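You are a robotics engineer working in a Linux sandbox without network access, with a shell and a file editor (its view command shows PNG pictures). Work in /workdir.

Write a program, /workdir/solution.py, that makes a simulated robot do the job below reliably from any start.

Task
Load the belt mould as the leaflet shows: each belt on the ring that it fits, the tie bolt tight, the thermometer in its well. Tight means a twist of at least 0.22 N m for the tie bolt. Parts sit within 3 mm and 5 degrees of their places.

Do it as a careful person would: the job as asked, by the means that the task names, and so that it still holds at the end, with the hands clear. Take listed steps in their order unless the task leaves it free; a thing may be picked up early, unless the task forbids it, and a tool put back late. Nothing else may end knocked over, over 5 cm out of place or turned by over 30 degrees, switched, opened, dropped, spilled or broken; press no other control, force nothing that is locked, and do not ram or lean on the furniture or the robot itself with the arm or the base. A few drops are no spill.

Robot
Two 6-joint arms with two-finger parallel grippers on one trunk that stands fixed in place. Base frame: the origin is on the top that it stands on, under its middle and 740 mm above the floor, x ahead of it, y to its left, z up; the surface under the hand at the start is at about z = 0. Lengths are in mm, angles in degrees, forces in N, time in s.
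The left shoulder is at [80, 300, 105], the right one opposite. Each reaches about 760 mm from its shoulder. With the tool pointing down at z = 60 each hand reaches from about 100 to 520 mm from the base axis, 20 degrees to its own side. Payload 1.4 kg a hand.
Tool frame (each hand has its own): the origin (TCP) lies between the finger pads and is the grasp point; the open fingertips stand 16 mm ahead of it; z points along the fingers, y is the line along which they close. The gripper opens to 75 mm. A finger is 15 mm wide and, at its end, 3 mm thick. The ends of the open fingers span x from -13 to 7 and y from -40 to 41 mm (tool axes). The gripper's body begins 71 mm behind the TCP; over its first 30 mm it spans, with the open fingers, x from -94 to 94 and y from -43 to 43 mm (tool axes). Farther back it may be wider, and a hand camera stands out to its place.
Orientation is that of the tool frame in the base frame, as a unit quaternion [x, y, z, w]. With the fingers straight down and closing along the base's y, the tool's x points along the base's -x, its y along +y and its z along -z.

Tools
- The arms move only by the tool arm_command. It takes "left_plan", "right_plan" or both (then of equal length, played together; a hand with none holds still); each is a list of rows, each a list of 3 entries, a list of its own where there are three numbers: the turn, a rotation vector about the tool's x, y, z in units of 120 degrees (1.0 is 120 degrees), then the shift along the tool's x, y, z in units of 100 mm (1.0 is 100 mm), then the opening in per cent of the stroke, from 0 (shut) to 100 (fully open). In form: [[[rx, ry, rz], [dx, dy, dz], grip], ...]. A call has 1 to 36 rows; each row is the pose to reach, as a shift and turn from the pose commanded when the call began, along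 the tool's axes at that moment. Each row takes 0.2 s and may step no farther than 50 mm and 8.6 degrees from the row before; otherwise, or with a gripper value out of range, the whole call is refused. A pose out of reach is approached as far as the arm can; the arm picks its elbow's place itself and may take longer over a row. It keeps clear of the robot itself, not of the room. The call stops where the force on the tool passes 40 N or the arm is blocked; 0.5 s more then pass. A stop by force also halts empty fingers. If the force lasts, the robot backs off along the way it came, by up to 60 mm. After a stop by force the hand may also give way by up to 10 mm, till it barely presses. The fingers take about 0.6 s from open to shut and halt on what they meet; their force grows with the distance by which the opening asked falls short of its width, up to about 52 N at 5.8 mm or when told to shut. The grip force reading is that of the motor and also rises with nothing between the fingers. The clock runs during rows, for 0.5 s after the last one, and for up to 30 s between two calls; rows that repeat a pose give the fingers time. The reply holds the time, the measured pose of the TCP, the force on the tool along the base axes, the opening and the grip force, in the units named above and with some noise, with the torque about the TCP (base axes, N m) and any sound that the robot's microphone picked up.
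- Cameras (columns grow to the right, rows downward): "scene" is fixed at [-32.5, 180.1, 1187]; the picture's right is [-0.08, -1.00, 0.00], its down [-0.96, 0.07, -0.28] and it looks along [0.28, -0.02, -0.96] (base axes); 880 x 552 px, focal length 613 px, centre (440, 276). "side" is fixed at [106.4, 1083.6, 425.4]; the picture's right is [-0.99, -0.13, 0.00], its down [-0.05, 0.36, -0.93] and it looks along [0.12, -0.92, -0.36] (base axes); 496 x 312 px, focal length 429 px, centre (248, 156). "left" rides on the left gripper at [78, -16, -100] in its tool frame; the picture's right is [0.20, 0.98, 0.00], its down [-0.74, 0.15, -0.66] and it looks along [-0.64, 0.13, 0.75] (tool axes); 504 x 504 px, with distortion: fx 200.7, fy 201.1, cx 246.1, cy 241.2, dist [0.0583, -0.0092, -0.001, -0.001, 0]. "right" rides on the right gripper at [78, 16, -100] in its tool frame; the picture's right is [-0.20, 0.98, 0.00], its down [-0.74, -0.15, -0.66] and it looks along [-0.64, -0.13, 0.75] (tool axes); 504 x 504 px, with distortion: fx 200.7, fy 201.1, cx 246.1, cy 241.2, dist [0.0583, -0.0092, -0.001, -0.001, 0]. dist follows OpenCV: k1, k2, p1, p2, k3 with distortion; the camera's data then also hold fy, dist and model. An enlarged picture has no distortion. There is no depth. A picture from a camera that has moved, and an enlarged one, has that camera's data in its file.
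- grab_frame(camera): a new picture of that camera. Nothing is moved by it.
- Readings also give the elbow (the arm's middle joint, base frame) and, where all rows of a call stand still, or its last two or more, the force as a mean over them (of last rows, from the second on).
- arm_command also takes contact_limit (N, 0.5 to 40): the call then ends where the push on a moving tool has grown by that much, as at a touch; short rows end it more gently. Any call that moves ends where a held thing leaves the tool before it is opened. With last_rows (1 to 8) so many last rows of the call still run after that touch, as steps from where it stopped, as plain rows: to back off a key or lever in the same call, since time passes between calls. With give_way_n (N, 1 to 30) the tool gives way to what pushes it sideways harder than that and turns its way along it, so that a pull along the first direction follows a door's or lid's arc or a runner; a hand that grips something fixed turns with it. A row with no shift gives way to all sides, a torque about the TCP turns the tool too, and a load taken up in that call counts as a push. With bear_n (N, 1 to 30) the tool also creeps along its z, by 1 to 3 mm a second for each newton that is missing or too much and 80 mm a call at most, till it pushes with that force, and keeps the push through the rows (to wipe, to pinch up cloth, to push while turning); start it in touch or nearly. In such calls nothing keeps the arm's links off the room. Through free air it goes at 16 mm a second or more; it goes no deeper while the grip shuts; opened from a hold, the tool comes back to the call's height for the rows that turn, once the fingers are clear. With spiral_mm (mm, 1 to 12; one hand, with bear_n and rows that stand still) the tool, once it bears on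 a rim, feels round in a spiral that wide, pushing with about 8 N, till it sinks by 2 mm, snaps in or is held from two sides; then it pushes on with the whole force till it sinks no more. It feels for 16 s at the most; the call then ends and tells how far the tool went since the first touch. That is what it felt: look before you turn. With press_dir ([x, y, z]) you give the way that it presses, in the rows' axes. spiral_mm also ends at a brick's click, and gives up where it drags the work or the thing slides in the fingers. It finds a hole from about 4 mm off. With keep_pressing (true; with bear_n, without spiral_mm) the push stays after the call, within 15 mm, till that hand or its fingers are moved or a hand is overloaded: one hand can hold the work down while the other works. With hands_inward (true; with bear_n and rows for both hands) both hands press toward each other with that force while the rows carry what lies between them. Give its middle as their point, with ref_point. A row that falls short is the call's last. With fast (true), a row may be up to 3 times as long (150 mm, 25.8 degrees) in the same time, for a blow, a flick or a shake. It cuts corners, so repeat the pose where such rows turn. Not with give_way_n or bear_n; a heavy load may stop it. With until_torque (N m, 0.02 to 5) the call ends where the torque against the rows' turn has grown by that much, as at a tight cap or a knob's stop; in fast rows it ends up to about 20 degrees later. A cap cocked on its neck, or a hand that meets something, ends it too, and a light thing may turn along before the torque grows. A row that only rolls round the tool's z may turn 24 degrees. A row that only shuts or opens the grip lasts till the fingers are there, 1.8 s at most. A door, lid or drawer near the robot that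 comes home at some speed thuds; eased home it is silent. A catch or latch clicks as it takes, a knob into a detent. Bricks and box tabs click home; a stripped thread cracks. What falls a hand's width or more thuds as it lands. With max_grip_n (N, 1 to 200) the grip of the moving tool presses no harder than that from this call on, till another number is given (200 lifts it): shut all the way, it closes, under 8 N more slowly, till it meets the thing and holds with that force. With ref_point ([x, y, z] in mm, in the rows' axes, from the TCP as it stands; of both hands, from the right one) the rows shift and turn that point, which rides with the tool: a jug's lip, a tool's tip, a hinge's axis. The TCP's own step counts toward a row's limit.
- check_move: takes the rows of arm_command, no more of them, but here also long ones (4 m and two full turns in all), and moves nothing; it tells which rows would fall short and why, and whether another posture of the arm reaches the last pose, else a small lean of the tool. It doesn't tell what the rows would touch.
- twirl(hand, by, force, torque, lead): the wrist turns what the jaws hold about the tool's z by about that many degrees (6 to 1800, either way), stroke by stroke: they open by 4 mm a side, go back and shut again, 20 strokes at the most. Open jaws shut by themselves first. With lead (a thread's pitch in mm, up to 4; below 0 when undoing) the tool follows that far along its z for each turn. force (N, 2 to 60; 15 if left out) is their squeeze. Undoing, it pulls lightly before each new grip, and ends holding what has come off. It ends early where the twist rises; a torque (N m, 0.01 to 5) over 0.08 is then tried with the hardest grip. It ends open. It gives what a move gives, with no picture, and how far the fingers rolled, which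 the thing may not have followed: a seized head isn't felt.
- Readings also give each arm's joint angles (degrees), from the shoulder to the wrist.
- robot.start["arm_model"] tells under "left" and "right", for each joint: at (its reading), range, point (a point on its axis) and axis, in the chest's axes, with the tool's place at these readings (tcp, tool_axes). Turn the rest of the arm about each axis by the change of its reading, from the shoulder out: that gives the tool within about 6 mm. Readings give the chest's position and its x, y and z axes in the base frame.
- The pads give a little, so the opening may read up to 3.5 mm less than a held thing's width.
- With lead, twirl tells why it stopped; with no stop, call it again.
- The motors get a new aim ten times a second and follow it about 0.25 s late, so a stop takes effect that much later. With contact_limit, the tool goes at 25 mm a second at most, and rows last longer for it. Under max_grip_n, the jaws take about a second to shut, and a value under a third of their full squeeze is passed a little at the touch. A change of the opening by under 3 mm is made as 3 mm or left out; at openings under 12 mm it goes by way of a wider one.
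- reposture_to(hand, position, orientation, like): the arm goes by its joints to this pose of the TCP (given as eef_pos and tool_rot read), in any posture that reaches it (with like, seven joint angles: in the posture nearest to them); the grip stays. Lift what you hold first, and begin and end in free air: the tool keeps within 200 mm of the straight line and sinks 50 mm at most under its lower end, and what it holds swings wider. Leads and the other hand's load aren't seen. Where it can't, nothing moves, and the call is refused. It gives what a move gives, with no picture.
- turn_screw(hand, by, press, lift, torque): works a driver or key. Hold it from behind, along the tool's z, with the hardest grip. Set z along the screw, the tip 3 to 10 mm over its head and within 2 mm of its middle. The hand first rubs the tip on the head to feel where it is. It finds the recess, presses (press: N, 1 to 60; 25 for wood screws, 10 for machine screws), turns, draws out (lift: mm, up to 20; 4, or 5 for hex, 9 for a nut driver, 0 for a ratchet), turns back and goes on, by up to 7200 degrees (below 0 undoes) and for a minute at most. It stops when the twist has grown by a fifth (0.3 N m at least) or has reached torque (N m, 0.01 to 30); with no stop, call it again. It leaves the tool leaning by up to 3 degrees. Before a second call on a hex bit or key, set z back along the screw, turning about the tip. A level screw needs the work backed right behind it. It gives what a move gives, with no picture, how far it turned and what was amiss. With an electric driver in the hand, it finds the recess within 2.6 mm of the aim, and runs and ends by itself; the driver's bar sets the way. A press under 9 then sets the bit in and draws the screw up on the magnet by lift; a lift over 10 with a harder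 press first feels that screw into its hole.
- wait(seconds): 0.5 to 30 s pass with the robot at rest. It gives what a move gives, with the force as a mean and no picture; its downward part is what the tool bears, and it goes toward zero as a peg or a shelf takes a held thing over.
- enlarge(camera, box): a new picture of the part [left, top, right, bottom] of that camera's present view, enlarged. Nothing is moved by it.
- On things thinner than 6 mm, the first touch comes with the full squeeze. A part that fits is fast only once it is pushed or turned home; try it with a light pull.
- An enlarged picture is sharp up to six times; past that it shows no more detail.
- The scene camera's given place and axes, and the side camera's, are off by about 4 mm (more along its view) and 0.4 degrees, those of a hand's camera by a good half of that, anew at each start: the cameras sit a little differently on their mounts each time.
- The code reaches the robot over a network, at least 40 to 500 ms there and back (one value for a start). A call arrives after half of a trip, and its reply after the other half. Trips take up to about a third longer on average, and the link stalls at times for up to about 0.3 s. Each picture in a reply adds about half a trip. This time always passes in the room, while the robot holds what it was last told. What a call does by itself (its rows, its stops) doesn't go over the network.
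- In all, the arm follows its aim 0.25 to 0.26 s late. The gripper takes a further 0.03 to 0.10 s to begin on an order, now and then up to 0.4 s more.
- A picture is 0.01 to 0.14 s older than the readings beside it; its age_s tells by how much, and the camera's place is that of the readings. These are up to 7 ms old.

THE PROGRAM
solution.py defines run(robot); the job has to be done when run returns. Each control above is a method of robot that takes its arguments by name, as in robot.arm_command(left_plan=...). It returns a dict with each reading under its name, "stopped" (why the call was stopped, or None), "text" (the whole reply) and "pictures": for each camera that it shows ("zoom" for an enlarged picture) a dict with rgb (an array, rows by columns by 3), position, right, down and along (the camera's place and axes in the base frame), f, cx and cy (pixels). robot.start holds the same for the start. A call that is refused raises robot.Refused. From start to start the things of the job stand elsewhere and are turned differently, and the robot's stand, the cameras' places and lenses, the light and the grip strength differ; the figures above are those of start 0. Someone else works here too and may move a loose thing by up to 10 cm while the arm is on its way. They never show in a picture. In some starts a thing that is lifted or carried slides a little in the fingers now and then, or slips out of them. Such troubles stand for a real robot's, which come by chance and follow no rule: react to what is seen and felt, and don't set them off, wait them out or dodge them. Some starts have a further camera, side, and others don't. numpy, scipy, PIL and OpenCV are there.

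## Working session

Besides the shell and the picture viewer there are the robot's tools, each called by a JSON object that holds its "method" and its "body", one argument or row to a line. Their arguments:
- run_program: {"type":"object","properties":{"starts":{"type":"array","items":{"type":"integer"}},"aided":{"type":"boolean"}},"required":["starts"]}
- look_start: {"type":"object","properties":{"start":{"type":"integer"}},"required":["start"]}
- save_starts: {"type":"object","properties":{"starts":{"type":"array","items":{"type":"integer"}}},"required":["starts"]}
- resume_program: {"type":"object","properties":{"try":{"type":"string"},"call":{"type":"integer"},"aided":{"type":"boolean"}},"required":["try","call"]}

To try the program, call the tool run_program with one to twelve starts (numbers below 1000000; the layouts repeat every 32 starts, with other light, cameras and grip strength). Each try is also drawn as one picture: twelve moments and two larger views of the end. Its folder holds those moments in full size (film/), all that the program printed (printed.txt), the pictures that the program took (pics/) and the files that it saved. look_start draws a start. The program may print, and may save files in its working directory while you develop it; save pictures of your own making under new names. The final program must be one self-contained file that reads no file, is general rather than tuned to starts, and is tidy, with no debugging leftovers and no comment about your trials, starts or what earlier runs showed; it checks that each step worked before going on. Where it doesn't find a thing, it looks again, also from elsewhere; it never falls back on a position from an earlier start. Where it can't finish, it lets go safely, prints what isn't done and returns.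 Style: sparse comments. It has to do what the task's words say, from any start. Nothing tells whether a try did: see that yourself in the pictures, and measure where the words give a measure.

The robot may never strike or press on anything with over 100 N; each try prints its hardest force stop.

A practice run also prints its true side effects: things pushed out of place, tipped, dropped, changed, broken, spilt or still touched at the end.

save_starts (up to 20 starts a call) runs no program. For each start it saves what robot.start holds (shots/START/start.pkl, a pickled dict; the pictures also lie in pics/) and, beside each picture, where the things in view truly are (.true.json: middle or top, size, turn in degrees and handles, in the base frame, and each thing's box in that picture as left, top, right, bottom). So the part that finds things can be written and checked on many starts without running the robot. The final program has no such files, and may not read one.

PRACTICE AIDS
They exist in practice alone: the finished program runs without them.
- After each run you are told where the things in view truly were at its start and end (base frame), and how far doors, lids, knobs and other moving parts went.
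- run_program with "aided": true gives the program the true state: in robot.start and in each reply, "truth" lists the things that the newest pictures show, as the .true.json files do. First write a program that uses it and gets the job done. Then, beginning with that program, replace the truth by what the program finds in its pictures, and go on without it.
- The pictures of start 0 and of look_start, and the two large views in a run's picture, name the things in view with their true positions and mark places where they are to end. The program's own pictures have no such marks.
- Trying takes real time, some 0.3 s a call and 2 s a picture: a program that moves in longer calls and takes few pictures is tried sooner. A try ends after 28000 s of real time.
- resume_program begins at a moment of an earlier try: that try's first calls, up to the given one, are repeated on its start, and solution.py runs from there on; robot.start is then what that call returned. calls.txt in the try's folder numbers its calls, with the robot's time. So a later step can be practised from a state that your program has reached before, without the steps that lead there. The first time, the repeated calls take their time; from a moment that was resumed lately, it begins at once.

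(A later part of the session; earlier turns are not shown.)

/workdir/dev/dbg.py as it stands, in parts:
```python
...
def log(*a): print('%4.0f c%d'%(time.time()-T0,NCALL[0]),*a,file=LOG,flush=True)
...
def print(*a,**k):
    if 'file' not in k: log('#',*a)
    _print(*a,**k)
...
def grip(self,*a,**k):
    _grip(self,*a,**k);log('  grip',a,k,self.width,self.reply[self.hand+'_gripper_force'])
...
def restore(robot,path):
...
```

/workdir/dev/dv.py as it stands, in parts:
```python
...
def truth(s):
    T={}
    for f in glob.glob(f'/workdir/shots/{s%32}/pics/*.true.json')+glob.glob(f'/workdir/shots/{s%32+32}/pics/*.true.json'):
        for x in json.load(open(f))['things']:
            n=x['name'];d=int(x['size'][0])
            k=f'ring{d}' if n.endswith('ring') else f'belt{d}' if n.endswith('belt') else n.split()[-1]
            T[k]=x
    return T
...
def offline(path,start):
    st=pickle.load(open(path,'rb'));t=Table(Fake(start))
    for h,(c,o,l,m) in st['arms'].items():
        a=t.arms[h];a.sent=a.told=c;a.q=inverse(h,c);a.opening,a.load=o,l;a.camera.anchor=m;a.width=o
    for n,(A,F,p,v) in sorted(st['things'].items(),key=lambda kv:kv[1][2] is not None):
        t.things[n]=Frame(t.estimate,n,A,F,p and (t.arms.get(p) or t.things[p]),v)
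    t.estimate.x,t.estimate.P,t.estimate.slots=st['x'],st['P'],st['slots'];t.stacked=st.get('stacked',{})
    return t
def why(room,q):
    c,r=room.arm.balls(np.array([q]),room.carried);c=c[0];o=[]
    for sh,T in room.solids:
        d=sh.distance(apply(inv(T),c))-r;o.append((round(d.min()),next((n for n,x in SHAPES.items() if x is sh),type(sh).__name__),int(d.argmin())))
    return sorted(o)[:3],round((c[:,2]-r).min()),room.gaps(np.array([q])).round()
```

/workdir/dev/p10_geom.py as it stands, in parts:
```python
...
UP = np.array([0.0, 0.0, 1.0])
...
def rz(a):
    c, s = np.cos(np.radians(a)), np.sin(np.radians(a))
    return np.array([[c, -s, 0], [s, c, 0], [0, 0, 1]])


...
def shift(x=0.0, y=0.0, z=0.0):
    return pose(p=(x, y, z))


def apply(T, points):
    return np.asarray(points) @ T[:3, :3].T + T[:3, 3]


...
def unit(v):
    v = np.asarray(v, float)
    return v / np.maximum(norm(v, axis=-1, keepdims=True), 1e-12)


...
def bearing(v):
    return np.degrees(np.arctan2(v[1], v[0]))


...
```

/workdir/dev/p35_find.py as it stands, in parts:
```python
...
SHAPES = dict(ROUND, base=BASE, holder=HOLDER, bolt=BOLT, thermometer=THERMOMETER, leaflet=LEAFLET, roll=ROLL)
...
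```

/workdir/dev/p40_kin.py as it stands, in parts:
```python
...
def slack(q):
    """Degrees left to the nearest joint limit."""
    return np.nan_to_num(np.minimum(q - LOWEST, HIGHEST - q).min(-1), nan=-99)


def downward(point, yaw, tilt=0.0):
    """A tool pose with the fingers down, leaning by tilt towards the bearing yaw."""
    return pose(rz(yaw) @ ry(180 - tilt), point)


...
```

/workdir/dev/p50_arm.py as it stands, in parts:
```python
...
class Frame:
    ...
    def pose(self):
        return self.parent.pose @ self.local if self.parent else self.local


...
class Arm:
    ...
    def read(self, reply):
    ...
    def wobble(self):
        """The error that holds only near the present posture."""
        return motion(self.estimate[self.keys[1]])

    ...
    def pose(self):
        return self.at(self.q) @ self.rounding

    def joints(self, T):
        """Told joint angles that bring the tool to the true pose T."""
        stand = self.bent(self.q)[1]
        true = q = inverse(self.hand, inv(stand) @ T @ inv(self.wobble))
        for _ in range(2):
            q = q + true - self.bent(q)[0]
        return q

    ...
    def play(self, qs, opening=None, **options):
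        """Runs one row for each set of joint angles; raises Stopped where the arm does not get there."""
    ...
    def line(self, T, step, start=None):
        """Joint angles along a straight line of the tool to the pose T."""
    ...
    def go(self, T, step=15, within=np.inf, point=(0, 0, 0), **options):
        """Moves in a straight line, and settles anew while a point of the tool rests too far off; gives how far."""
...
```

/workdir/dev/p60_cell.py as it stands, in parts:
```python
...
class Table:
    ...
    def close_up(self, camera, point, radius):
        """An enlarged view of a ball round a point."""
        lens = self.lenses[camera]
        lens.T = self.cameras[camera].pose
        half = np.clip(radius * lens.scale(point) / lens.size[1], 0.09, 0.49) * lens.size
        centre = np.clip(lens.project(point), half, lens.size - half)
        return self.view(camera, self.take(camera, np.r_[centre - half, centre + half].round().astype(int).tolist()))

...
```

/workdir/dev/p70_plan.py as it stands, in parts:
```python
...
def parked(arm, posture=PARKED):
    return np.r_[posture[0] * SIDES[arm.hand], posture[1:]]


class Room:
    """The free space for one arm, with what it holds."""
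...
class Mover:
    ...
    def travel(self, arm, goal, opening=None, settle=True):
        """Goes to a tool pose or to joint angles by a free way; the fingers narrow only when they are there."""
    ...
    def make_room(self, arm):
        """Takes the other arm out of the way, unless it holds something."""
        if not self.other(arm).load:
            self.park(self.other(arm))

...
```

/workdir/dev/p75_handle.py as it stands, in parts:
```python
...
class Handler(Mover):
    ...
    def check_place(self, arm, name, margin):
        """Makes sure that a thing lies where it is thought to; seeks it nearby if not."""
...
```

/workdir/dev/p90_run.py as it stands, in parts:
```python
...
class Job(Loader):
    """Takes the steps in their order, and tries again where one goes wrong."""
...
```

```bash
cd /workdir; cat dev/p80*.py dev/p85*.py; cat dev/dbg.py; cat dev/e20.py dev/e0.py; cat lg vv
```

```text
# ---------------------------------------------------------------- stacking the mould

class Stacker(Handler):
    """Puts rings, belts, cover and collar on the base."""

    def seat(self, name):
        """Where a part belongs: on the axis of the part that it slips over."""
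        below = ['base'] + [other for other in MOULD[:MOULD.index(name)] if not other.startswith('belt')]
        return shift(*self.table[below[-1]][:2, 3], SEATS[name])

    def see_mould(self, arm, name):
        """Looks at the top of the mould, where the named part belongs; gives the view."""
        below = (['base'] + MOULD[:MOULD.index(name)])[-3:]
        for radius in (65, 150)[len(below) == 1:]:
            view = self.table.close_up(arm.hand, self.seat(name)[:3, 3] + 10 * UP, radius)
            if sum(bool(self.table.sight(view, other)) for other in below):
                return view
        raise Lost('the mould is not where it had been seen')

    def stack(self, name):
        table, belt = self.table, name.startswith('belt')
        touch = 13 if belt else 5
        way = dict(backs=(8 * belt, touch + 25), but=['base', 'ring' + name[4:]])
        arm = self.holder(name) or self.fetch(name, self.ratings(name, self.seat(name), **way))
        turn = self.bearer(arm, self.seat(name), **way)

        def over(height):
            return self.carrying(arm, turn, lifted(self.seat(name), height))

        self.make_room(arm)
        self.travel(arm, over(touch + 22))
        for step in range(5):
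            if not (self.sight_load(arm, self.see_mould(arm, name)) or self.sight_load(arm)):
                raise Trouble(f'{name} is not seen in the hand')
            if step and norm((table[name] - self.seat(name))[:2, 3]) < 0.8 + 0.2 * step:
                break
            arm.go(over(touch + 4), 8, 1.2)
        # A belt is let go when the finger inside it is about to meet its ring.
        lowest = 14 + SEATS[name] - apply(over(0), FINGERTIPS)[:, 2].min() if belt else -0.5
        arm.go(over(lowest), 3, 2.0, shake=1.2, shaking=0.8, free=False)
        self.release(arm, arm.width + 4 if belt else arm.hold.opening)
        for _ in range(4):
            arm.go(lifted(arm.at(arm.aim), 28), 6)
            if self.seated(arm, name):
                return
            if not belt or norm((table[name] - self.seat(name))[:2, 3]) > 8:
                break
            self.press_belt(arm, name)
        table.put(name, table[name], 3.0)
        raise Trouble(f'{name} does not sit in its place')

    def press_belt(self, arm, name):
        """Pushes a belt that hangs on its ring down with both fingertips."""
        T = arm.at(arm.aim)
        T = pose(swing(T[:3, 1], T[:3, 1] * [1, 1, 0]) @ T[:3, :3])
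        tips = apply(T, FINGERTIPS)
        T[:3, 3] = self.seat(name)[:3, 3] + 12 * UP - [*tips.mean(0)[:2], tips[:, 2].min()]
        arm.go(lifted(T, 16), 8, 1.0, opening=2 * SHAPES[name].radius - 7)
        arm.go(lifted(T, -0.5), 2, 2.0, shake=1.2, shaking=0.8, free=False)

    def seated(self, arm, name):
        """Looks whether a part sits in its place, and if so notes it as part of the mould."""
        table = self.table
        base = table.things['base']
        for scale in (1, 2.5):
            table.mount(name, base, inv(base.pose) @ self.seat(name), scale * freedom((1.5, 1.5, 3), (4, 4, 0)))
            if table.sight(self.see_mould(arm, name), name):
                break
        else:
            table.forget(name)
            raise Trouble(f'{name} is not seen in its place')
        off, lean = (table[name] - self.seat(name))[:3, 3], angle(table[name][:3, 2], UP)
        if norm(off) > 2.2 or lean > 3.5:
            return False
        table.fix(name, inv(base.pose) @ shift(*off[:2] / 2) @ self.seat(name))
        return True


# ---------------------------------------------------------------- bolt and thermometer

# What each goes into, the mouth of its hole there, how far the hand takes it in, and how far it then sinks.
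HOLES = {'bolt': ('collar', 16 * UP, 95, 139), 'thermometer': ('base', WELL_AT, 24, 30)}
KNOB_HEIGHT = 161
# The knob is held on the axis of the wrist's last joint, so that one joint alone turns it.
KNOB_IN_HAND = np.array([-44.0, 0.0, -41.0])
STROKE_END = 100
PITCH = 1.25
SNUG, TIGHT = 0.28, 0.38


class Loader(Stacker):
    """Puts the bolt and the thermometer into their holes, and tightens the bolt."""

    def mouth(self, name):
        part, place = HOLES[name][:2]
        return shift(*apply(self.table[part], place))

    def watch(self, name):
        """Looks at a rod and the mould together with every camera; tells whether one saw both."""
        table, seen = self.table, []
        marks = MOULD[-4:] if name == 'bolt' else ['base'] + MOULD[:4]
        for camera in table.cameras:
            middle = (table.middle(name) + self.mouth(name)[:3, 3]) / 2
            view = table.close_up(camera, middle, SHAPES[name].bound + 45)
            if sum(bool(table.sight(view, mark)) for mark in marks):
                seen.append(bool(table.sight(view, name)))
        if not seen:
            raise Lost('the mould is not where it had been seen')
        return any(seen)

    def stray(self, name):
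        """How far the tip of a rod is beside its hole, and how unsure that is."""
        table = self.table

        def offset():
            return (table[name] - self.mouth(name))[:2, 3]

        H = table.estimate.slopes(table.things[name].keys + table.things[HOLES[name][0]].keys, offset)
        return norm(offset()), np.sqrt(np.linalg.eigvalsh(H @ table.estimate.P @ H.T)[-1])

    def depth(self, name):
        return (self.mouth(name) - self.table[name])[2, 3]

    def line_up(self, arm, name, over):
        """Brings the tip just over its hole, while the other hand looks on from one side and another."""
        watcher = self.other(arm)
        for step, aside in enumerate((-40, 40, 0, -40, 40, 0)):
            point = self.mouth(name)[:3, 3] + SHAPES[name].bound / 2 * UP
            if not step or self.stray(name)[1] > 0.6:
                self.behold(watcher, point, SHAPES[name].bound + 130, aside, 50)
            seen = self.watch(name)
            off, unsure = self.stray(name)
            if not seen:
                self.sight_load(arm)
            elif step and off < 1.0 + 0.2 * step and unsure < 0.5 + 0.15 * step:
                return
            arm.go(over(8), 8, 1.5, self.table.things[name].local[:3, 3])
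        raise Trouble(f'{name} does not come over its hole')

    def insert(self, name):
        depth = HOLES[name][2]
        way = dict(backs=(0, depth / 2, depth + 35))
        goal = lifted(self.mouth(name), -depth)
        arm = self.holder(name) or self.fetch(name, self.ratings(name, goal, **way))
        self.make_room(arm)
        turn = self.bearer(arm, goal, **way)

        def over(height):
            return self.carrying(arm, turn, lifted(self.mouth(name), height))

        self.travel(arm, over(35))
        self.sight_load(arm)
        self.line_up(arm, name, over)
        arm.go(over(-16), 2, shake=1.0, shaking=0.8, free=False)
        self.doubt_hold(arm, scale=2)
        seen = self.watch(name)
        off, unsure = self.stray(name)
        if not seen or self.depth(name) < 8 or off > 4 + 2 * unsure:
            raise Trouble(f'{name} does not go into its hole')
        if arm.go(over(-depth), 4, shake=1.0, shaking=0.7, free=False) > 12:
            raise Trouble(f'{name} sticks in its hole')
        self.release(arm, 56)
        self.note_rod(name, HOLES[name][3])
        arm.go(backed(arm.at(arm.aim), 55, True), 10)
        self.confirm_rod(name)

    def note_rod(self, name, depth):
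        self.table.fix(name, inv(self.table['base']) @ lifted(self.mouth(name), -depth))

    def confirm_rod(self, name):
        """Looks whether a rod stands in its hole, from where the cameras are and then from nearer."""
        table, point = self.table, self.table.middle(name) + SHAPES[name].bound / 2 * UP
        for arm in [None, *self.arms]:
            if arm:
                self.behold(arm, point, 210, 0, 50)
            if self.watch(name) or table.sight(table.wide(arm.hand if arm else 'scene'), name):
                return
        table.forget(name)
        raise Trouble(f'{name} is not seen in its hole')

    def on_knob(self, arm, roll=0.0, above=0.0):
        knob = apply(self.table['bolt'], (KNOB_HEIGHT + above) * UP)
        return downward(knob, bearing(knob - arm.foot) - roll) @ shift(*-KNOB_IN_HAND)

    def reach_knob(self):
        """Brings the open fingers of the better placed hand down round the knob; gives that arm."""
        table = self.table
        arm = max(self.arms, key=lambda each: slack(each.joints(self.on_knob(each))))
        self.make_room(arm)
        above = max((h for h in (0, 6, 12, 18, 24) if slack(arm.joints(self.on_knob(arm, 0, h))) > 0), default=0)
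        self.travel(arm, self.on_knob(arm, 0, above), STROKE)
        for _ in range(2):
            view = table.close_up(arm.hand, self.mouth('bolt')[:3, 3], 70)
            if not sum(bool(table.sight(view, mark)) for mark in MOULD[-4:]):
                raise Lost('the mould is not where it had been seen')
            if arm.go(self.on_knob(arm), 6, 1.0, KNOB_IN_HAND) > 4:
                raise Trouble('something keeps the hand from the knob')
        return arm

    def stroke(self, arm, idle):
        """Turns the held knob, in small steps once it resists; tells whether it has got tight."""
        twists = np.zeros(6)
        while arm.aim[5] < STROKE_END - 3:
            if twists[-1] > 0.12:
                arm.roll(arm.aim[5] + 6, 7)
            else:
                try:
                    arm.roll(STROKE_END, 7.5, until_torque=0.22)
                except Stopped:
                    arm.roll(arm.aim[5] + 5, 7)
            twists = np.r_[twists[1:], arm.twist - idle]
            if twists[-2:].mean() > TIGHT or twists.min() > SNUG:
                return True
        return False

    def tighten(self, name):
        """Screws the bolt in, stroke by stroke, until it resists with well over the twist asked for."""
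        arm, idle = self.reach_knob(), []
        for stroke in range(20):
            arm.roll(-STROKE_END, 22, fast=True)
            idle.append(-arm.twist)
            sunk = min(stroke * PITCH * STROKE_END / 180, 5)
            arm.go(self.on_knob(arm, -STROKE_END, -sunk), 6, 1.3, KNOB_IN_HAND, shake=1.3)
            arm.grip(0, max_grip_n=36)
            held = 30 < arm.width < 43
            if held and self.stroke(arm, np.clip(np.mean(idle), 0, 0.15)):
                self.tightened = True
                self.note_rod(name, 144)
            arm.grip(62)
            if not held:
                raise Trouble('the grip on the knob failed')
            if self.tightened:
                arm.roll(0, 8, opening=STROKE)
                return
        raise Trouble('the bolt does not get tight')


# ---- dev hooks
import pickle,time,os
from PIL import Image
np.set_printoptions(precision=1,suppress=True,linewidth=200)
LOG=open('log.txt','w');CROPS=[];T0=time.time();NCALL=[0]
def log(*a): print('%4.0f c%d'%(time.time()-T0,NCALL[0]),*a,file=LOG,flush=True)
_print=print
def print(*a,**k):
    if 'file' not in k: log('#',*a)
    _print(*a,**k)
def things_of(r):
    t=r.get('truth') or []
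    if isinstance(t,dict): t=t.get('things') or [x for v in t.values() for x in (v.get('things',[]) if isinstance(v,dict) else v if isinstance(v,list) else [])]
    return [x for x in t if isinstance(x,dict) and 'name' in x and 'size' in x and 'centre' in x]
class Counted:
    def __init__(s,r): s.r=r;s.start=r.start;s.Refused=r.Refused;s.truth={}
    def __getattr__(s,k):
        f=getattr(s.r,k)
        def g(**kw):
            NCALL[0]+=1;r=f(**kw);s.last=r
            for x in things_of(r):
                k=(x['name'],round(x['size'][0]) if 'belt' in x['name'] else 0);now=(np.array(x['centre']),x.get('tilt'))
                if k in s.truth and norm(s.truth[k][0]-now[0])>3 and 'nolog' not in kw: log('  TRUE',k[0][:14],k[1],s.truth[k][0],'->',now[0],'tilt',now[1])
                s.truth[k]=now
            for a,b in r.items():
                if 'sound' in a or 'hear' in a: log('  SOUND',b)
            return r
        return g
def _dots(im,view,shape,T,f,steel):
    v=view.part(apply(T,shape.centre),shape.bound,steel);k=Contour(v,shape,T)
    if len(k.px):
        for p,o in zip(k.px-v.c+view.c,k.offsets(2.3)):
            cv2.circle(im,tuple(np.int32(f(p)*16)),12,(0,255,0) if abs(o)<1.3 else (255,0,0),-1,cv2.LINE_AA,4)
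_measure=Table.measure
def measure(self,view,frame,shape,least=0.55,blur=1.0):
    name=next((n for n,s in SHAPES.items() if s is shape),'fingers' if isinstance(frame,Arm) else 'group')
    before=inv(view.T)@frame.pose;last={}
    init=Fit.__init__
    def spy(f,*a,**k):
        init(f,*a,**k);f.steel=a[4]
        if 'f' not in last or f.support>last['f'].support: last['f']=f
    Fit.__init__=spy
    try: r=_measure(self,view,frame,shape,least,blur)
    finally: Fit.__init__=init
    f=last.get('f')
    if f is not None:
        log('   see',view.camera,name,'OK' if r else 'no','sup %.2f sh %.2f'%(f.support,f.share),'moved',apply(f.T,shape.centre)-f.pivot,'%.1f'%gap(f.T,f.start)[1])
        if view.rgb.shape[1]<900:
            if not hasattr(view,'im'): view.im=view.rgb.copy();view.n=NCALL[0]
            if name!='group':
                _dots(view.im,view,shape,f.T,lambda p:p,f.steel)
                Image.fromarray(view.im).save('v%03d.jpg'%view.n,quality=88)
    return r
Table.measure=measure
_settle=Arm.settle
def settle(self,qs,*a,**k):
    _settle(self,qs,*a,**k);W=forward(self.hand,qs[-1])
    log('  settle',self.hand,len(qs),'err',self.told[:3,3]-W[:3,3],'%.1f'%gap(self.told,W)[1],'q',self.q.round(),'F',self.reply[self.hand+'_force'],'w',self.width,'dr',self.track['droop'])
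Arm.settle=settle
_grip=Arm.grip
def grip(self,*a,**k):
    _grip(self,*a,**k);log('  grip',a,k,self.width,self.reply[self.hand+'_gripper_force'])
Arm.grip=grip
def checkpoint(table,tag):
    robot=table.robot;table.robot=None
    for a in table.arms.values(): a.robot=None
    keep={c:v.traced for c,v in table.lenses.items()}
    st=dict(x=table.estimate.x,P=table.estimate.P,slots=table.estimate.slots,
      things={n:(t.anchor,t.free,t.parent and (t.parent.hand if isinstance(t.parent,Arm) else t.parent.key),t.pivot) for n,t in table.things.items()},
      stacked=table.stacked,holds={h:a.load and HOLDS[a.load].index(a.hold) for h,a in table.arms.items()},arms={h:(a.command,a.opening,a.load,a.camera.anchor) for h,a in table.arms.items()},call=NCALL[0],pics=PICS[0])
    pickle.dump(st,open(f'ck_{tag}.pkl','wb'));table.robot=robot
    for a in table.arms.values(): a.robot=robot
    log('checkpoint',tag)
PICS=[None]
def begin(robot):
    r=Counted(robot);PICS[0]=robot.start['pictures'];return Table(r)
def restore(robot,path):
    st=pickle.load(open(path,'rb'));r=Counted(robot);r.start=dict(robot.start,pictures=st['pics']);PICS[0]=st['pics'];NCALL[0]=st['call']
    t=Table(r)
    for h,(c,o,l,m) in st['arms'].items(): a=t.arms[h];a.sent,a.opening,a.load=c,o,l;a.track.P[:6,:6]*=0.02;a.camera.anchor=m;a.camera.pivot=m[:3,3]
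    for n,(A,F,p,v) in sorted(st['things'].items(),key=lambda kv:kv[1][2] is not None):
        t.things[n]=Frame(t.estimate,n,A,F,p and (t.arms.get(p) or t.things[p]),v)
    for h,v in st.get('holds',{}).items():
        if t.arms[h].load: t.arms[h].hold=HOLDS[t.arms[h].load][v]
    t.stacked=st.get('stacked') or {n:f.local for n,f in t.things.items() if f.parent is t.things['base']}
    t.estimate.x,t.estimate.P,t.estimate.slots=st['x'],st['P'],st['slots']
    return t
_pick=Handler.pick
def pick(self,arm,name,hold,spin):
    log('pick',name,arm.hand,'axis',hold.T[:3,2].round(2),'at',hold.T[:3,3]);_pick(self,arm,name,hold,spin)
Handler.pick=pick
_plan=Handler.plan
def plan(self,name,g):
    t=time.time();p=_plan(self,name,g);log('plan',name,'%.1fs'%(time.time()-t),'direct',np.min(g,1),'stations',len(p.stations));return p
Handler.plan=plan
def _wrap(cls,fn):
    f=getattr(cls,fn)
    def g(self,*a,**k):
        log('>>',fn,*[x.hand if isinstance(x,Arm) else x[:3,3] if isinstance(x,np.ndarray) and x.ndim==2 else x for x in a]);return f(self,*a,**k)
    g.__name__=fn;setattr(cls,fn,g)
for _f in ('stack','insert','tighten','recover','lay_aside','find_mould','look_from_above','look_around','set_down','press_belt','clear_hands','inspect','drag'): _wrap(Job,_f)
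_seek=Job.seek
def seek(self,name):
    checkpoint(self.table,'%d'%NCALL[0]);_seek(self,name)
Job.seek=seek
_survey=Table.survey
def survey(self,view,*a):
    had=set(self.things);t=time.time();_survey(self,view,*a)
    log('survey',view.camera,'%.0fs'%(time.time()-t),[(n,self.middle(n).round()) for n in self.things if n not in had] if had else '','missing',[n for n in NEEDED if n not in self.things])
    if view.rgb.shape[1]>900: Image.fromarray(view.rgb).save('s%03d.jpg'%NCALL[0],quality=92)
Table.survey=survey
_run=run
def run(robot):
    PICS[0]=robot.start['pictures']
    try: _run(Counted(robot))
    except Exception:
        import traceback;log(traceback.format_exc());_print(traceback.format_exc()[-400:])
def resume(robot,path,tightened=False):
    job=Job(restore(robot,path));job.tightened=tightened
    while job.steps_left() and job.persist(job.take_step): pass
    job.persist(job.clear_hands);print([(a.__name__,n) for a,n in job.steps_left()])

def _after(cls,fn,say):
    f=getattr(cls,fn)
    def g(self,*a,**k):
        r=f(self,*a,**k);log(*say(self,r,*a));return r
    g.__name__=fn;setattr(cls,fn,g)
_after(Job,'watch',lambda j,r,n:(n,'seen',r,(j.table[n]-j.mouth(n))[:3,3],'lean %.1f'%angle(j.table[n][:3,2],UP),'unsure %.2f'%j.stray(n)[1]))
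_after(Job,'seated',lambda j,r,a,n:(n,a.hand,'seated',r,(j.table[n]-j.seat(n))[:3,3]))
_after(Arm,'roll',lambda a,r,*x:('twist',a.q[5].round(),round(a.twist,2),a.width,'lag',round(a.aim[5]-a.q[5],1)))
def run(robot):
    PICS[0]=robot.start['pictures']
    job=Job(Table(Counted(robot)))
    _d=Job.drag
    def drag(self,*a):
        checkpoint(self.table,'%d'%NCALL[0]);_d(self,*a)
    Job.drag=drag
    global MOST_TRIES
    MOST_TRIES=2
    job.persist(job.unfold) and job.persist(job.get_ready)

#!/bin/bash
# lg RUN [regex to drop] [from call]
f=$(ls -d /workdir/runs/$1*|head -1)/log.txt
awk -v c=${3:-0} '{n=substr($2,2)+0; if(n>=c) print}' $f | grep -Ev "${2:-see .* OK}" | cut -c6-190 | sed 's/  */ /g; s/\[ /[/g; s/ \]/]/g; s/\. / /g'
#!/usr/bin/env python
import sys,glob
from PIL import Image
import os;os.path.exists("/workdir/m.png") and os.remove("/workdir/m.png")
r=glob.glob(f'/workdir/runs/{sys.argv[1]}*')[0];w=int(sys.argv[2]);cols=int(sys.argv[3]);fs=[]
for a in sys.argv[4:]:
    if '-' in a:
        lo,hi=map(int,a.split('-'));fs+=[f for f in sorted(glob.glob(r+'/v*.jpg')) if lo<=int(f[-7:-4])<=hi]
    elif a[0]=='p': fs+=sorted(glob.glob(r+'/pics/%03d_*.png'%int(a[1:])))
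    elif a[0]=='f': fs+=[sorted(glob.glob(r+'/film/*'))[int(a[1:])]]
    else: fs+=glob.glob(r+"/v%03d.jpg"%int(a))
from PIL import ImageDraw
ims=[Image.open(f).convert('RGB') for f in fs];ims=[i.resize((w,w*i.height//i.width),Image.LANCZOS) for i in ims]
h=max(i.height for i in ims);cols=min(cols,len(ims));W=Image.new('RGB',(w*cols,h*-(-len(ims)//cols)))
for k,(i,f) in enumerate(zip(ims,fs)):
    ImageDraw.Draw(i).text((3,3),f.split('/')[-1][:-4],fill=(255,0,255));W.paste(i,(k%cols*w,k//cols*h))
W.save('/workdir/m.png')
```

```bash
cd /workdir; ls runs | tail -20; for s in 57; do f=runs/035_start$s/log.txt; n=$(grep -n '>> drag' $f | head -1 | cut -d: -f1); tail -n +$n $f | grep -Ev 'see .* (OK|no)' | cut -c6-190 | sed 's/  */ /g; s/\[ /[/g; s/ \]/]/g; s/\. / /g' | head -90; done
```

```text
032_start78
032_start79
032_start80
032_start82
033_start57
034_start110
034_start112
034_start114
034_start115
034_start55
034_start56
034_start59
034_start60
034_start61
034_start62
034_start63
034_start89
035_start121
035_start57
035_start89
c57 >> drag left ring 36 [-70 1 -0.]
c58 grip (0,) {'max_grip_n': 12} 0.0 42.1
c60 settle left 1 err [1 -0.9 4.6] 0.4 q [-5 84 18 8 5 86.] F [2.9, -0.8, 0.1] w 0.0 dr [-0 -0 -0.1 0.1 -0 0.]
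c62 settle left 1 err [0.4 0.9 5.1] 0.5 q [-5 83 20 7 5 86.] F [-3.7, -0.9, 1.3] w 0.0 dr [-0 -0.1 -0.1 0 -0 0.]
c63 settle left 12 err [2.7 0.3 12.8] 1.5 q [-5 86 22 2 5 86.] F [-0.2, -0.4, 1.4] w 0.0 dr [-0 -0.1 -0.1 0 -0 0.]
c67 settle left 5 err [-2 -0.9 -10.3] 1.0 q [-5 57 63 2 5 85.] F [0.2, 0.4, 0.4] w 0.0 dr [-0 0.1 0 0 0.1 -0.1]
c67 checkpoint 67
c67 >> look_from_above ['ring 36']
c78 survey scene 1s [('ring 36', array([832., 290., 13.]))] missing []
c78 >> look_around ['ring 36']
c78 checkpoint 78
c78 >> drag left ring 36 [-70 0.9 -0.]
c79 grip (0,) {'max_grip_n': 12} 0.0 43.0
c81 settle left 1 err [0.5 0.7 -0.3] 0.0 q [-5 83 23 3 5 86.] F [1.0, 0.3, -0.8] w 0.0 dr [0 0.1 -0.1 0.1 -0.1 0.]
c83 settle left 1 err [-1.3 -0.2 -5.7] 0.7 q [-5 84 23 3 6 86.] F [-4.1, 1.0, -0.1] w 0.0 dr [0 0.1 0.1 -0 0 -0.]
c84 settle left 11 err [2.5 -1.1 13.1] 2.1 q [-5 86 23 -2 5 87.] F [-0.2, -0.5, 0.7] w 0.0 dr [0 0 0.1 -0 0 -0.]
c88 settle left 5 err [-1.1 -0.7 -5.] 0.6 q [-5 57 65 -2 5 86.] F [0.7, 0.8, -0.4] w 0.0 dr [-0 0.1 0.1 0.1 0 -0.1]
c88 checkpoint 88
c88 >> look_from_above ['ring 36']
c99 survey scene 1s [('ring 36', array([832., 290., 13.]))] missing []
c99 >> look_around ['ring 36']
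c99 checkpoint 99
c99 >> drag left ring 36 [-70 0.9 -0.]
c100 grip (0,) {'max_grip_n': 12} 0.0 42.6
c102 settle left 1 err [-0.5 -1 -0.5] 0.4 q [-5 85 20 5 5 86.] F [-3.3, 0.4, 2.3] w 0.0 dr [-0 0 -0.1 0.4 -0 -0.1]
c104 settle left 1 err [0.2 0.5 1.] 0.6 q [-5 83 25 1 5 86.] F [6.1, -0.6, -1.4] w 0.0 dr [0 0 0 0 0 0.]
c105 settle left 12 err [3.5 -0.8 16.7] 2.4 q [-5 86 24 -3 5 87.] F [3.6, -0.7, 0.9] w 0.0 dr [0 0 0 0 0 0.]
c109 settle left 5 err [-1.2 0.2 -5.] 0.8 q [-5 57 64 -1 6 86.] F [-0.6, 0.8, -0.1] w 0.0 dr [-0 0 0 0 -0 -0.]
c109 checkpoint 109
c109 >> look_from_above ['ring 36']
c120 survey scene 1s [('ring 36', array([834., 290., 13.]))] missing []
c120 >> look_around ['ring 36']
c120 checkpoint 120
c120 >> drag left ring 36 [-70 0.9 -0.]
c121 grip (0,) {'max_grip_n': 12} 0.0 42.7
c123 settle left 1 err [0.1 0.2 2.1] 0.2 q [-5 83 25 -1 5 86.] F [2.5, -0.1, -1.2] w 0.0 dr [0 -0 -0 0 -0.1 -0.]
c124 # left arm cannot reach
c124 >> recover left arm cannot reach 1
c125 grip (20.0,) {} 20.0 0.1
c126 settle left 6 err [0.5 -0.4 3.6] 0.2 q [-5 82 20 5 5 86.] F [5.1, 0.1, -1.9] w 20.0 dr [0 -0 -0 0 -0.1 -0.]
c126 >> look_from_above ['base', 'leaflet', 'ring 60', 'belt 60', 'ring 54', 'belt 54', 'ring 48', 'belt 48', 'ring 42', 'belt 42', 'ring 36', 'belt 36', 'cover', 'collar', 'bolt', 'the
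c128 settle left 1 err [-0.3 1.5 -0.4] 0.4 q [-28 -25 110 73 0 -0.] F [-1.9, 0.9, -1.7] w 20.0 dr [0 -0.1 0 0 0 0.]
c131 settle left 1 err [1.3 -0.4 -0.7] 0.3 q [-74 0 97 74 -6 32.] F [0.4, 1.1, -0.2] w 20.0 dr [0 0.1 -0 0 0.1 0.1]
c134 settle left 1 err [-0.9 0.3 -0.5] 0.2 q [12 -0 96 76 8 -34.] F [0.3, -0.6, 0.5] w 20.0 dr [0 -0 0 0 -0 0.]
c137 settle left 1 err [-0 -0.1 0.4] 0.1 q [-8 10 83 74 -9 33.] F [-1.5, -0.2, -1.0] w 20.0 dr [-0 -0 -0 0.1 0 -0.]
c141 settle right 1 err [-0.5 -0.7 -1.7] 0.3 q [50 1 85 71 3 -1.] F [0.3, 1.0, -0.2] w 75.1 dr [-0 -0 0.1 0 0 -0.1]
c144 settle right 1 err [-0.4 -0.1 -1.7] 0.5 q [3 8 88 75 -1 27.] F [-0.5, -0.1, -0.7] w 75.1 dr [0 0.1 0 -0 -0.1 -0.]
c147 settle right 1 err [-1 -1.8 -1.] 0.4 q [69 -16 113 59 18 -39.] F [-0.6, -0.9, -0.9] w 75.1 dr [0 -0 0 0.2 -0 -0.1]
c150 settle right 1 err [-1.1 -1.4 -9.5] 1.1 q [64 47 36 64 -19 33.] F [0.3, 1.2, 0.6] w 75.1 dr [0 0 0.3 -0.3 0 -0.]
c151 >> look_around ['ring 60', 'belt 60', 'ring 54', 'belt 54', 'ring 48', 'belt 48', 'ring 42', 'belt 42', 'ring 36', 'belt 36', 'cover', 'collar', 'bolt', 'thermometer']
c151 checkpoint 151
c151 >> drag left ring 36 [-70 0.9 -0.]
c153 grip (0,) {'max_grip_n': 12} 0.0 5.5
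c155 settle left 1 err [0.7 -0.8 -0.2] 0.2 q [-5 85 22 1 5 86.] F [-0.7, 0.6, 0.8] w 0.0 dr [0 0.1 -0.2 0.3 -0.1 -0.]
c157 settle left 1 err [0.3 -0.5 4.] 0.7 q [-5 83 24 -1 5 87.] F [-1.2, -0.4, 0.0] w 0.0 dr [-0 0 -0.1 0.1 -0.1 0.1]
c158 settle left 12 err [4.2 -1.4 13.8] 2.7 q [-5 90 18 -4 6 87.] F [1.7, -0.3, -0.9] w 0.0 dr [-0 0 -0.1 0.1 -0.1 0.]
c162 settle left 5 err [0.3 0.8 -2.9] 0.3 q [-5 58 66 -5 5 86.] F [1.7, -0.5, -0.6] w 0.0 dr [0 0.1 -0.1 0.1 -0.1 -0.1]
c162 checkpoint 162
c162 >> look_from_above ['ring 36']
c173 survey scene 1s [('ring 36', array([835., 291., 13.]))] missing []
c173 >> look_around ['ring 36']
c173 checkpoint 173
c173 >> drag left ring 36 [-70 0.8 -0.]
c174 grip (0,) {'max_grip_n': 12} 0.0 4.5
c176 settle left 1 err [-1.3 -0.4 -7.5] 1.0 q [-5 86 20 2 5 87.] F [-1.4, -0.2, 0.2] w 0.0 dr [-0 0.1 0.1 0.3 0 0.]
c178 survey left 0s [] missing ['ring 36']
c178 # ring 36 was not where it had been seen
```

```bash
cd /workdir; ls runs/035_start57/*.pkl; head -c 600 runs/035_start57/calls.txt; sed -n '55,68p' runs/035_start57/calls.txt | cut -c1-200; ./vv 035_start57 500 3 61 82 103; cat dev/ed.py
```

```text
runs/035_start57/ck_109.pkl
runs/035_start57/ck_120.pkl
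runs/035_start57/ck_151.pkl
runs/035_start57/ck_162.pkl
runs/035_start57/ck_173.pkl
runs/035_start57/ck_57.pkl
runs/035_start57/ck_67.pkl
runs/035_start57/ck_78.pkl
runs/035_start57/ck_88.pkl
runs/035_start57/ck_99.pkl
1 4.5 s arm_command
2 9.1 s arm_command
3 13.1 s arm_command
4 17.1 s arm_command
5 17.3 s grab_frame
6 17.8 s enlarge
7 18.2 s enlarge
8 18.6 s enlarge
9 19.0 s enlarge
10 19.4 s enlarge
11 19.9 s enlarge
12 20.3 s enlarge
13 20.7 s enlarge
14 21.1 s enlarge
15 39.7 s arm_command
16 43.7 s arm_command
17 44.0 s grab_frame
18 48.6 s arm_command
19 52.6 s arm_command
20 52.9 s grab_frame
21 59.6 s arm_command
22 63.6 s arm_command
23 63.9 s grab_frame
24 69.5 s arm_command
25 73.5 s arm_command
26 73.8 s grab_frame
27 79.2 s arm_command
28 85.0 s arm_command
29 89.0 s arm_command
30 89.3 s grab55 175.9 s arm_command
56 180.7 s arm_command
57 181.0 s enlarge
58 185.5 s arm_command
59 192.1 s arm_command
60 196.3 s arm_command
61 196.6 s enlarge
62 200.9 s arm_command
63 207.1 s arm_command
64 213.7 s arm_command
65 220.2 s arm_command
66 226.8 s arm_command
67 231.6 s arm_command
68 237.8 s arm_command
import sys
def sub(f,a,b,n=1):
    import glob
    p=glob.glob(f'/workdir/dev/{f}*.py')[0];s=open(p).read()
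    assert s.count(a)>=1,(f,a)
    assert n!=1 or s.count(a)==1,(f,a,s.count(a))
    open(p,'w').write(s.replace(a,b))
```

View /workdir/m.png

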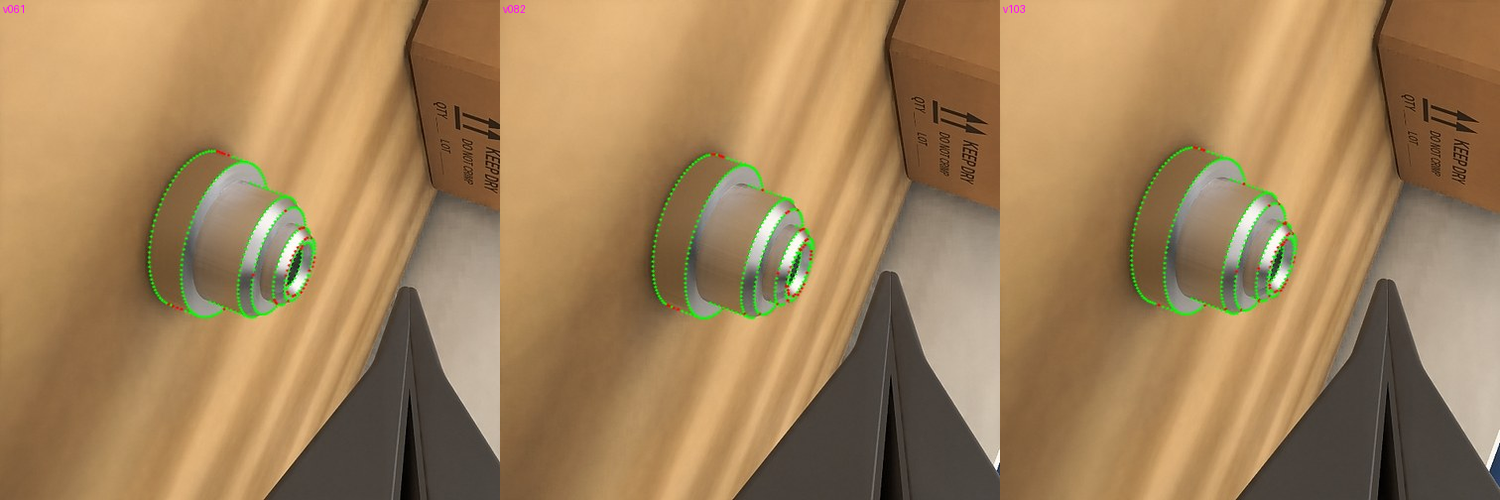

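```bash
cd /workdir; cat > dev/e21.py <<'E'
def run(robot):
    job=Job(restore(robot,'/workdir/runs/035_start57/ck_57.pkl'));table=job.table;arm=job.arms[0];name='ring 36'
    shape=SHAPES[name];way=np.array([-70,1,0.])
    def tool(lead,z,tilt=72,roll=90):
        return downward(C-lead*unit(way)+z*UP,bearing(-way),tilt)@pose(rz(roll))@shift(z=-14)
    def snap(tag):
        tip=apply(arm.pose,[0,0,14])
        v=table.close_up('left',tip,32);Image.fromarray(v.rgb).save('v%03d.jpg'%NCALL[0],quality=88)
        log(tag,'tip',tip-C,'F',arm.reply['left_force'],'true',[v[0] for k,v in table.robot.truth.items() if v[0][0]>700 and v[0][1]>250 and v[0][1]<330])
    C=table[name][:3,3]
    job.make_room(arm);arm.grip(0,max_grip_n=12)
    job.travel(arm,tool(8,46));job.check_place(arm,name,35);C=table[name][:3,3];log('C',C)
    arm.go(tool(8,34));job.check_place(arm,name,35);C=table[name][:3,3];log('C',C);snap('above')
    for z in (24,16,8):
        q=arm.line(tool(8,z),1);arm.play(q+[q[-1]]*2);snap('z%d'%z)
    for lead in (0,-8,-16,-30,-50):
        q=arm.line(tool(lead,8),1);arm.play(q+[q[-1]]*2);snap('lead%d'%lead)
E
./mk e21
```

```text
(no output)
```

{"method": "resume_program", "body": {
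  "try": "035_start57",
  "call": 57,
  "aided": true
}}

```text
start 57: the program crashed; ended at 185 s after 1 calls; force stops 0; side effects: none; picture: runs/036_start57/film.png
truly, at the start (base frame, mm): largest mould ring middle [348.0, 377.0, 13.0], turned -59.0 degrees; uncured belt middle [252.0, 161.0, 6.0], turned -156.0 degrees; large mould ring middle [615.0, 499.0, 13.0], turned 122.0 degrees; uncured belt middle [379.0, -279.0, 6.0], turned 120.0 degrees; medium mould ring middle [508.0, 323.0, 13.0], turned -64.0 degrees; uncured belt middle [473.0, -210.0, 6.0], turned 79.0 degrees; small mould ring middle [518.0, 149.0, 13.0], turned -176.0 degrees; uncured belt middle [121.0, -1.0, 6.0], turned -30.0 degrees; smallest mould ring middle [823.0, 298.0, 13.0], turned 26.0 degrees; uncured belt middle [188.0, -31.0, 6.0], turned -143.0 degrees; mould cover middle [698.0, 274.0, 10.0], turned 136.0 degrees; thrust collar middle [609.0, 170.0, 8.0], turned -61.0 degrees; dial thermometer middle [288.0, -18.0, 34.0], turned 114.0 degrees; tie bolt middle [371.0, -238.0, 12.0], turned 97.0 degrees; mould base middle [428.0, 209.0, 24.0], turned -135.0 degrees; bolt holder middle [301.0, -131.0, 45.0], turned -135.0 degrees
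truly, at the end (base frame, mm): largest mould ring middle [348.0, 377.0, 13.0], turned -59.0 degrees; uncured belt middle [252.0, 161.0, 6.0], turned -156.0 degrees; large mould ring middle [615.0, 499.0, 13.0], turned 122.0 degrees; uncured belt middle [379.0, -279.0, 6.0], turned 120.0 degrees; medium mould ring middle [508.0, 323.0, 13.0], turned -64.0 degrees; uncured belt middle [473.0, -210.0, 6.0], turned 79.0 degrees; small mould ring middle [518.0, 149.0, 13.0], turned -176.0 degrees; uncured belt middle [121.0, -1.0, 6.0], turned -30.0 degrees; smallest mould ring middle [823.0, 298.0, 13.0], turned 26.0 degrees; uncured belt middle [188.0, -31.0, 6.0], turned -143.0 degrees; mould cover middle [280.0, 60.0, 10.0], turned 86.0 degrees; thrust collar middle [609.0, 170.0, 8.0], turned -61.0 degrees; dial thermometer middle [288.0, -18.0, 34.0], turned 114.0 degrees; tie bolt middle [371.0, -238.0, 12.0], turned 97.0 degrees; bolt holder middle [301.0, -131.0, 45.0], turned -135.0 degrees; mould base middle [428.0, 209.0, 24.0], turned -135.0 degrees
Traceback (most recent call last):
  File "solution.py", line 2425, in run
    job.travel(arm,tool(8,46));job.check_place(arm,name,35);C=table[name][:3,3];log('C',C)
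    ~~~~~~~~~~^^^^^^^^^^^^^^^^
  File "solution.py", line 1498, in travel
    raise Trouble(f'{arm.hand} arm cannot reach')
<run_path>.Trouble: left arm cannot reach
```

```bash
cd /workdir; cat dev/dv.py | head -70; cat dev/t40.py | head -30
```

```text
import json,pickle,glob,sys,time,os
from PIL import Image
for f in sorted(glob.glob('/workdir/dev/p[0-9][0-9]_*.py')): exec(compile(open(f).read(),f,'exec'))
np.set_printoptions(precision=2,suppress=True,linewidth=170)
def loadpic(f):
    d=json.load(open(f[:-4]+'.json'));d['rgb']=np.array(Image.open(f).convert('RGB'));return d
def truth(s):
    T={}
    for f in glob.glob(f'/workdir/shots/{s%32}/pics/*.true.json')+glob.glob(f'/workdir/shots/{s%32+32}/pics/*.true.json'):
        for x in json.load(open(f))['things']:
            n=x['name'];d=int(x['size'][0])
            k=f'ring{d}' if n.endswith('ring') else f'belt{d}' if n.endswith('belt') else n.split()[-1]
            T[k]=x
    return T
def dots(im,view,shape,T,f,steel=False,r=12):
    v=view.part(apply(T,shape.centre),shape.bound,steel);k=Contour(v,shape,T)
    if len(k.px):
        for p,o in zip(k.px-v.c+view.c,k.offsets(2.3)):
            cv2.circle(im,tuple(np.int32(f(p)*16)),r,(0,255,0) if abs(o)<1.3 else (255,0,0),-1,cv2.LINE_AA,4)
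def draw(view,items,z=1,r=12):
    im=cv2.resize(view.rgb,None,fx=z,fy=z,interpolation=cv2.INTER_CUBIC)
    for sh,T in items: dots(im,view,sh,T,lambda p:(p+.5)*z-.5,sh in(BOLT,THERMOMETER,LEAFLET),r)
    return im
def crop(view,shape,T,w=200,text='',steel=False,k=1.25):
    c=view.project(apply(T,shape.centre));r=shape.bound*view.scale(apply(T,shape.centre))*k;z=w/2/r
    im=cv2.warpAffine(view.rgb,np.array([[z,0,w/2-z*c[0]],[0,z,w/2-z*c[1]]]),(w,w),flags=cv2.INTER_CUBIC)
    dots(im,view,shape,T,lambda p:(p-c)*z+w/2,steel)
    cv2.putText(im,text,(2,12),0,0.42,(255,0,255),1)
    return im
def tile(ims,cols,out='/workdir/m.png',w=None):
    if w: ims=[cv2.resize(i,(w,int(w*i.shape[0]/i.shape[1])),interpolation=cv2.INTER_AREA) for i in ims]
    h=max(i.shape[0] for i in ims);w=max(i.shape[1] for i in ims)
    W=np.zeros((h*((len(ims)+cols-1)//cols),w*cols,3),np.uint8)
    for k,i in enumerate(ims): W[k//cols*h:k//cols*h+i.shape[0],k%cols*w:k%cols*w+i.shape[1]]=i
    Image.fromarray(W).save(out)

class Fake:
    Refused=Exception
    def __init__(s,start): s.start=pickle.load(open(f'/workdir/shots/{start%32}/start.pkl','rb'))
def offline(path,start):
    st=pickle.load(open(path,'rb'));t=Table(Fake(start))
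    for h,(c,o,l,m) in st['arms'].items():
        a=t.arms[h];a.sent=a.told=c;a.q=inverse(h,c);a.opening,a.load=o,l;a.camera.anchor=m;a.width=o
    for n,(A,F,p,v) in sorted(st['things'].items(),key=lambda kv:kv[1][2] is not None):
        t.things[n]=Frame(t.estimate,n,A,F,p and (t.arms.get(p) or t.things[p]),v)
    t.estimate.x,t.estimate.P,t.estimate.slots=st['x'],st['P'],st['slots'];t.stacked=st.get('stacked',{})
    return t
def why(room,q):
    c,r=room.arm.balls(np.array([q]),room.carried);c=c[0];o=[]
    for sh,T in room.solids:
        d=sh.distance(apply(inv(T),c))-r;o.append((round(d.min()),next((n for n,x in SHAPES.items() if x is sh),type(sh).__name__),int(d.argmin())))
    return sorted(o)[:3],round((c[:,2]-r).min()),room.gaps(np.array([q])).round()
from dv import *
t=offline('../runs/030_start46/ck_33.pkl',46);j=Job(t)
L,R=j.arms
L.q=parked(L);R.q=np.array([134.,-20,122,83,-3,-26])
room=Room(t,R)
print(why(room,R.q))
for turn in range(134,40,-8):
    q=R.q.copy();q[0]=turn;print(turn,why(room,q))
for goal in (parked(R),np.array([60.,0,90,74,0,0])):
    t0=time.time()
    try: print(np.round(room.route(R.q,goal)),time.time()-t0)
    except Trouble as e: print(e,time.time()-t0)
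```

```bash
cd /workdir/dev; cat > t41.py <<'E'
from dv import *
t=offline('../runs/035_start57/ck_57.pkl',57);j=Job(t)
L,R=j.arms;R.q=parked(R)
C=t['ring 36'][:3,3];print(C,t.estimate['left'],L.wobble[:3,3])
out=unit((C-L.foot)*[1,1,0])
room=Room(t,L,0,['ring 36'],True)
for roll in (-110,-90,-70,70,90,110):
  for tilt in (62,66,70,74,78,82):
    best=(-99,)
    for yaw in range(-24,25,3):
      for lead in np.arange(30,-20,-1):
        T=downward(C+lead*out+24*UP,bearing(out)+yaw,tilt)@pose(rz(roll))@shift(z=-14)
        q=L.joints(T)
        if slack(q)>1:
            if lead>best[0]: best=(lead,yaw,q.round(),why(room,q)[1])
            break
    print(roll,tilt,best)
E
python t41.py
```

```text
[829.43 289.76   0.  ] [-0.67 -2.41 -2.09  0.07 -1.14  0.    0.02  0.71 -0.27 -1.18 -1.63  2.22  0.44 -0.11  0.53] [0.23 0.03 0.19]
-110 62 (np.int64(-4), 3, array([   3.,   87.,   15.,   17.,    1., -112.]), 5)
-110 66 (np.int64(3), 3, array([   3.,   86.,   19.,   10.,    1., -112.]), -3)
-110 70 (np.int64(9), 3, array([   3.,   89.,   17.,    5.,    1., -112.]), -11)
-110 74 (np.int64(13), 3, array([   2.,   91.,   17.,   -1.,    1., -112.]), -19)
-110 78 (np.int64(15), 3, array([   2.,   92.,   18.,   -8.,    1., -112.]), -26)
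-110 82 (np.int64(17), 6, array([   2.,   94.,   20.,  -14.,    5., -113.]), -34)
-90 62 (np.int64(-8), 12, array([  0.,  83.,  19.,  18.,  11., -97.]), 21)
-90 66 (np.int64(1), 12, array([  0.,  86.,  17.,  13.,  12., -97.]), 19)
-90 70 (np.int64(8), 12, array([  0.,  87.,  18.,   6.,  12., -96.]), 12)
-90 74 (np.int64(13), 12, array([  0.,  88.,  20.,  -1.,  12., -95.]), 5)
-90 78 (np.int64(17), 12, array([  0.,  91.,  19.,  -6.,  13., -95.]), -3)
-90 82 (np.int64(19), 12, array([  0.,  93.,  18., -12.,  13., -94.]), -10)
-70 62 (np.int64(-17), 9, array([  1.,  83.,  15.,  21.,   8., -76.]), 20)
-70 66 (np.int64(-7), 9, array([  1.,  85.,  17.,  14.,   8., -75.]), 20)
-70 70 (np.int64(2), 12, array([  0.,  86.,  18.,   8.,  12., -76.]), 20)
-70 74 (np.int64(9), 12, array([ -0.,  88.,  17.,   2.,  12., -75.]), 14)
-70 78 (np.int64(14), 12, array([ -0.,  89.,  19.,  -4.,  13., -75.]), 7)
-70 82 (np.int64(17), 9, array([  1.,  92.,  17., -10.,   9., -73.]), 0)
70 62 (np.int64(-17), -18, array([  0.,  83.,  16.,  21., -15.,  77.]), 20)
70 66 (np.int64(-7), -18, array([  0.,  85.,  16.,  16., -16.,  76.]), 12)
70 70 (np.int64(2), -15, array([ -0.,  86.,  18.,   8., -13.,  73.]), 3)
70 74 (np.int64(9), -15, array([ -0.,  88.,  17.,   3., -13.,  72.]), -6)
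70 78 (np.int64(14), -15, array([ -0.,  89.,  18.,  -4., -14.,  71.]), -15)
70 82 (np.int64(17), -15, array([ -0.,  90.,  20., -11., -14.,  70.]), -24)
90 62 (np.int64(-8), -15, array([ -1.,  83.,  19.,  18., -12.,  95.]), 21)
90 66 (np.int64(1), -15, array([ -1.,  85.,  18.,  13., -12.,  94.]), 19)
90 70 (np.int64(8), -15, array([ -0.,  87.,  19.,   6., -13.,  93.]), 12)
90 74 (np.int64(13), -18, array([  1.,  89.,  17.,   1., -17.,  93.]), 5)
90 78 (np.int64(17), -15, array([ -0.,  90.,  19.,  -6., -14.,  91.]), -3)
90 82 (np.int64(19), -15, array([ -0.,  93.,  19., -12., -14.,  90.]), -10)
110 62 (np.int64(-1), -9, array([ -2.,  85.,  18.,  16.,  -5., 111.]), 5)
110 66 (np.int64(7), -12, array([ -1.,  87.,  17.,  11.,  -9., 113.]), -3)
110 70 (np.int64(12), -12, array([ -1.,  87.,  21.,   3., -10., 112.]), -11)
110 74 (np.int64(16), -15, array([  0.,  90.,  20.,  -2., -14., 112.]), -18)
110 78 (np.int64(19), -12, array([ -1.,  94.,  16.,  -6., -10., 110.]), -26)
110 82 (np.int64(19), -15, array([  0.,  95.,  18., -13., -14., 110.]), -34)
```

```bash
cd /workdir; python - <<'E'
s=open('dev/e21.py').read()
s=s.replace("def tool(lead,z,tilt=72,roll=90):","def tool(lead,z,tilt=74,roll=90):").replace("bearing(-way),tilt)","bearing(-way)-15,tilt)").replace("tool(8,","tool(10,")
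s=s.replace("for lead in (0,-8,","for lead in (3,-5,")
open('dev/e21.py','w').write(s)
E
./mk e21
```

```text
(no output)
```

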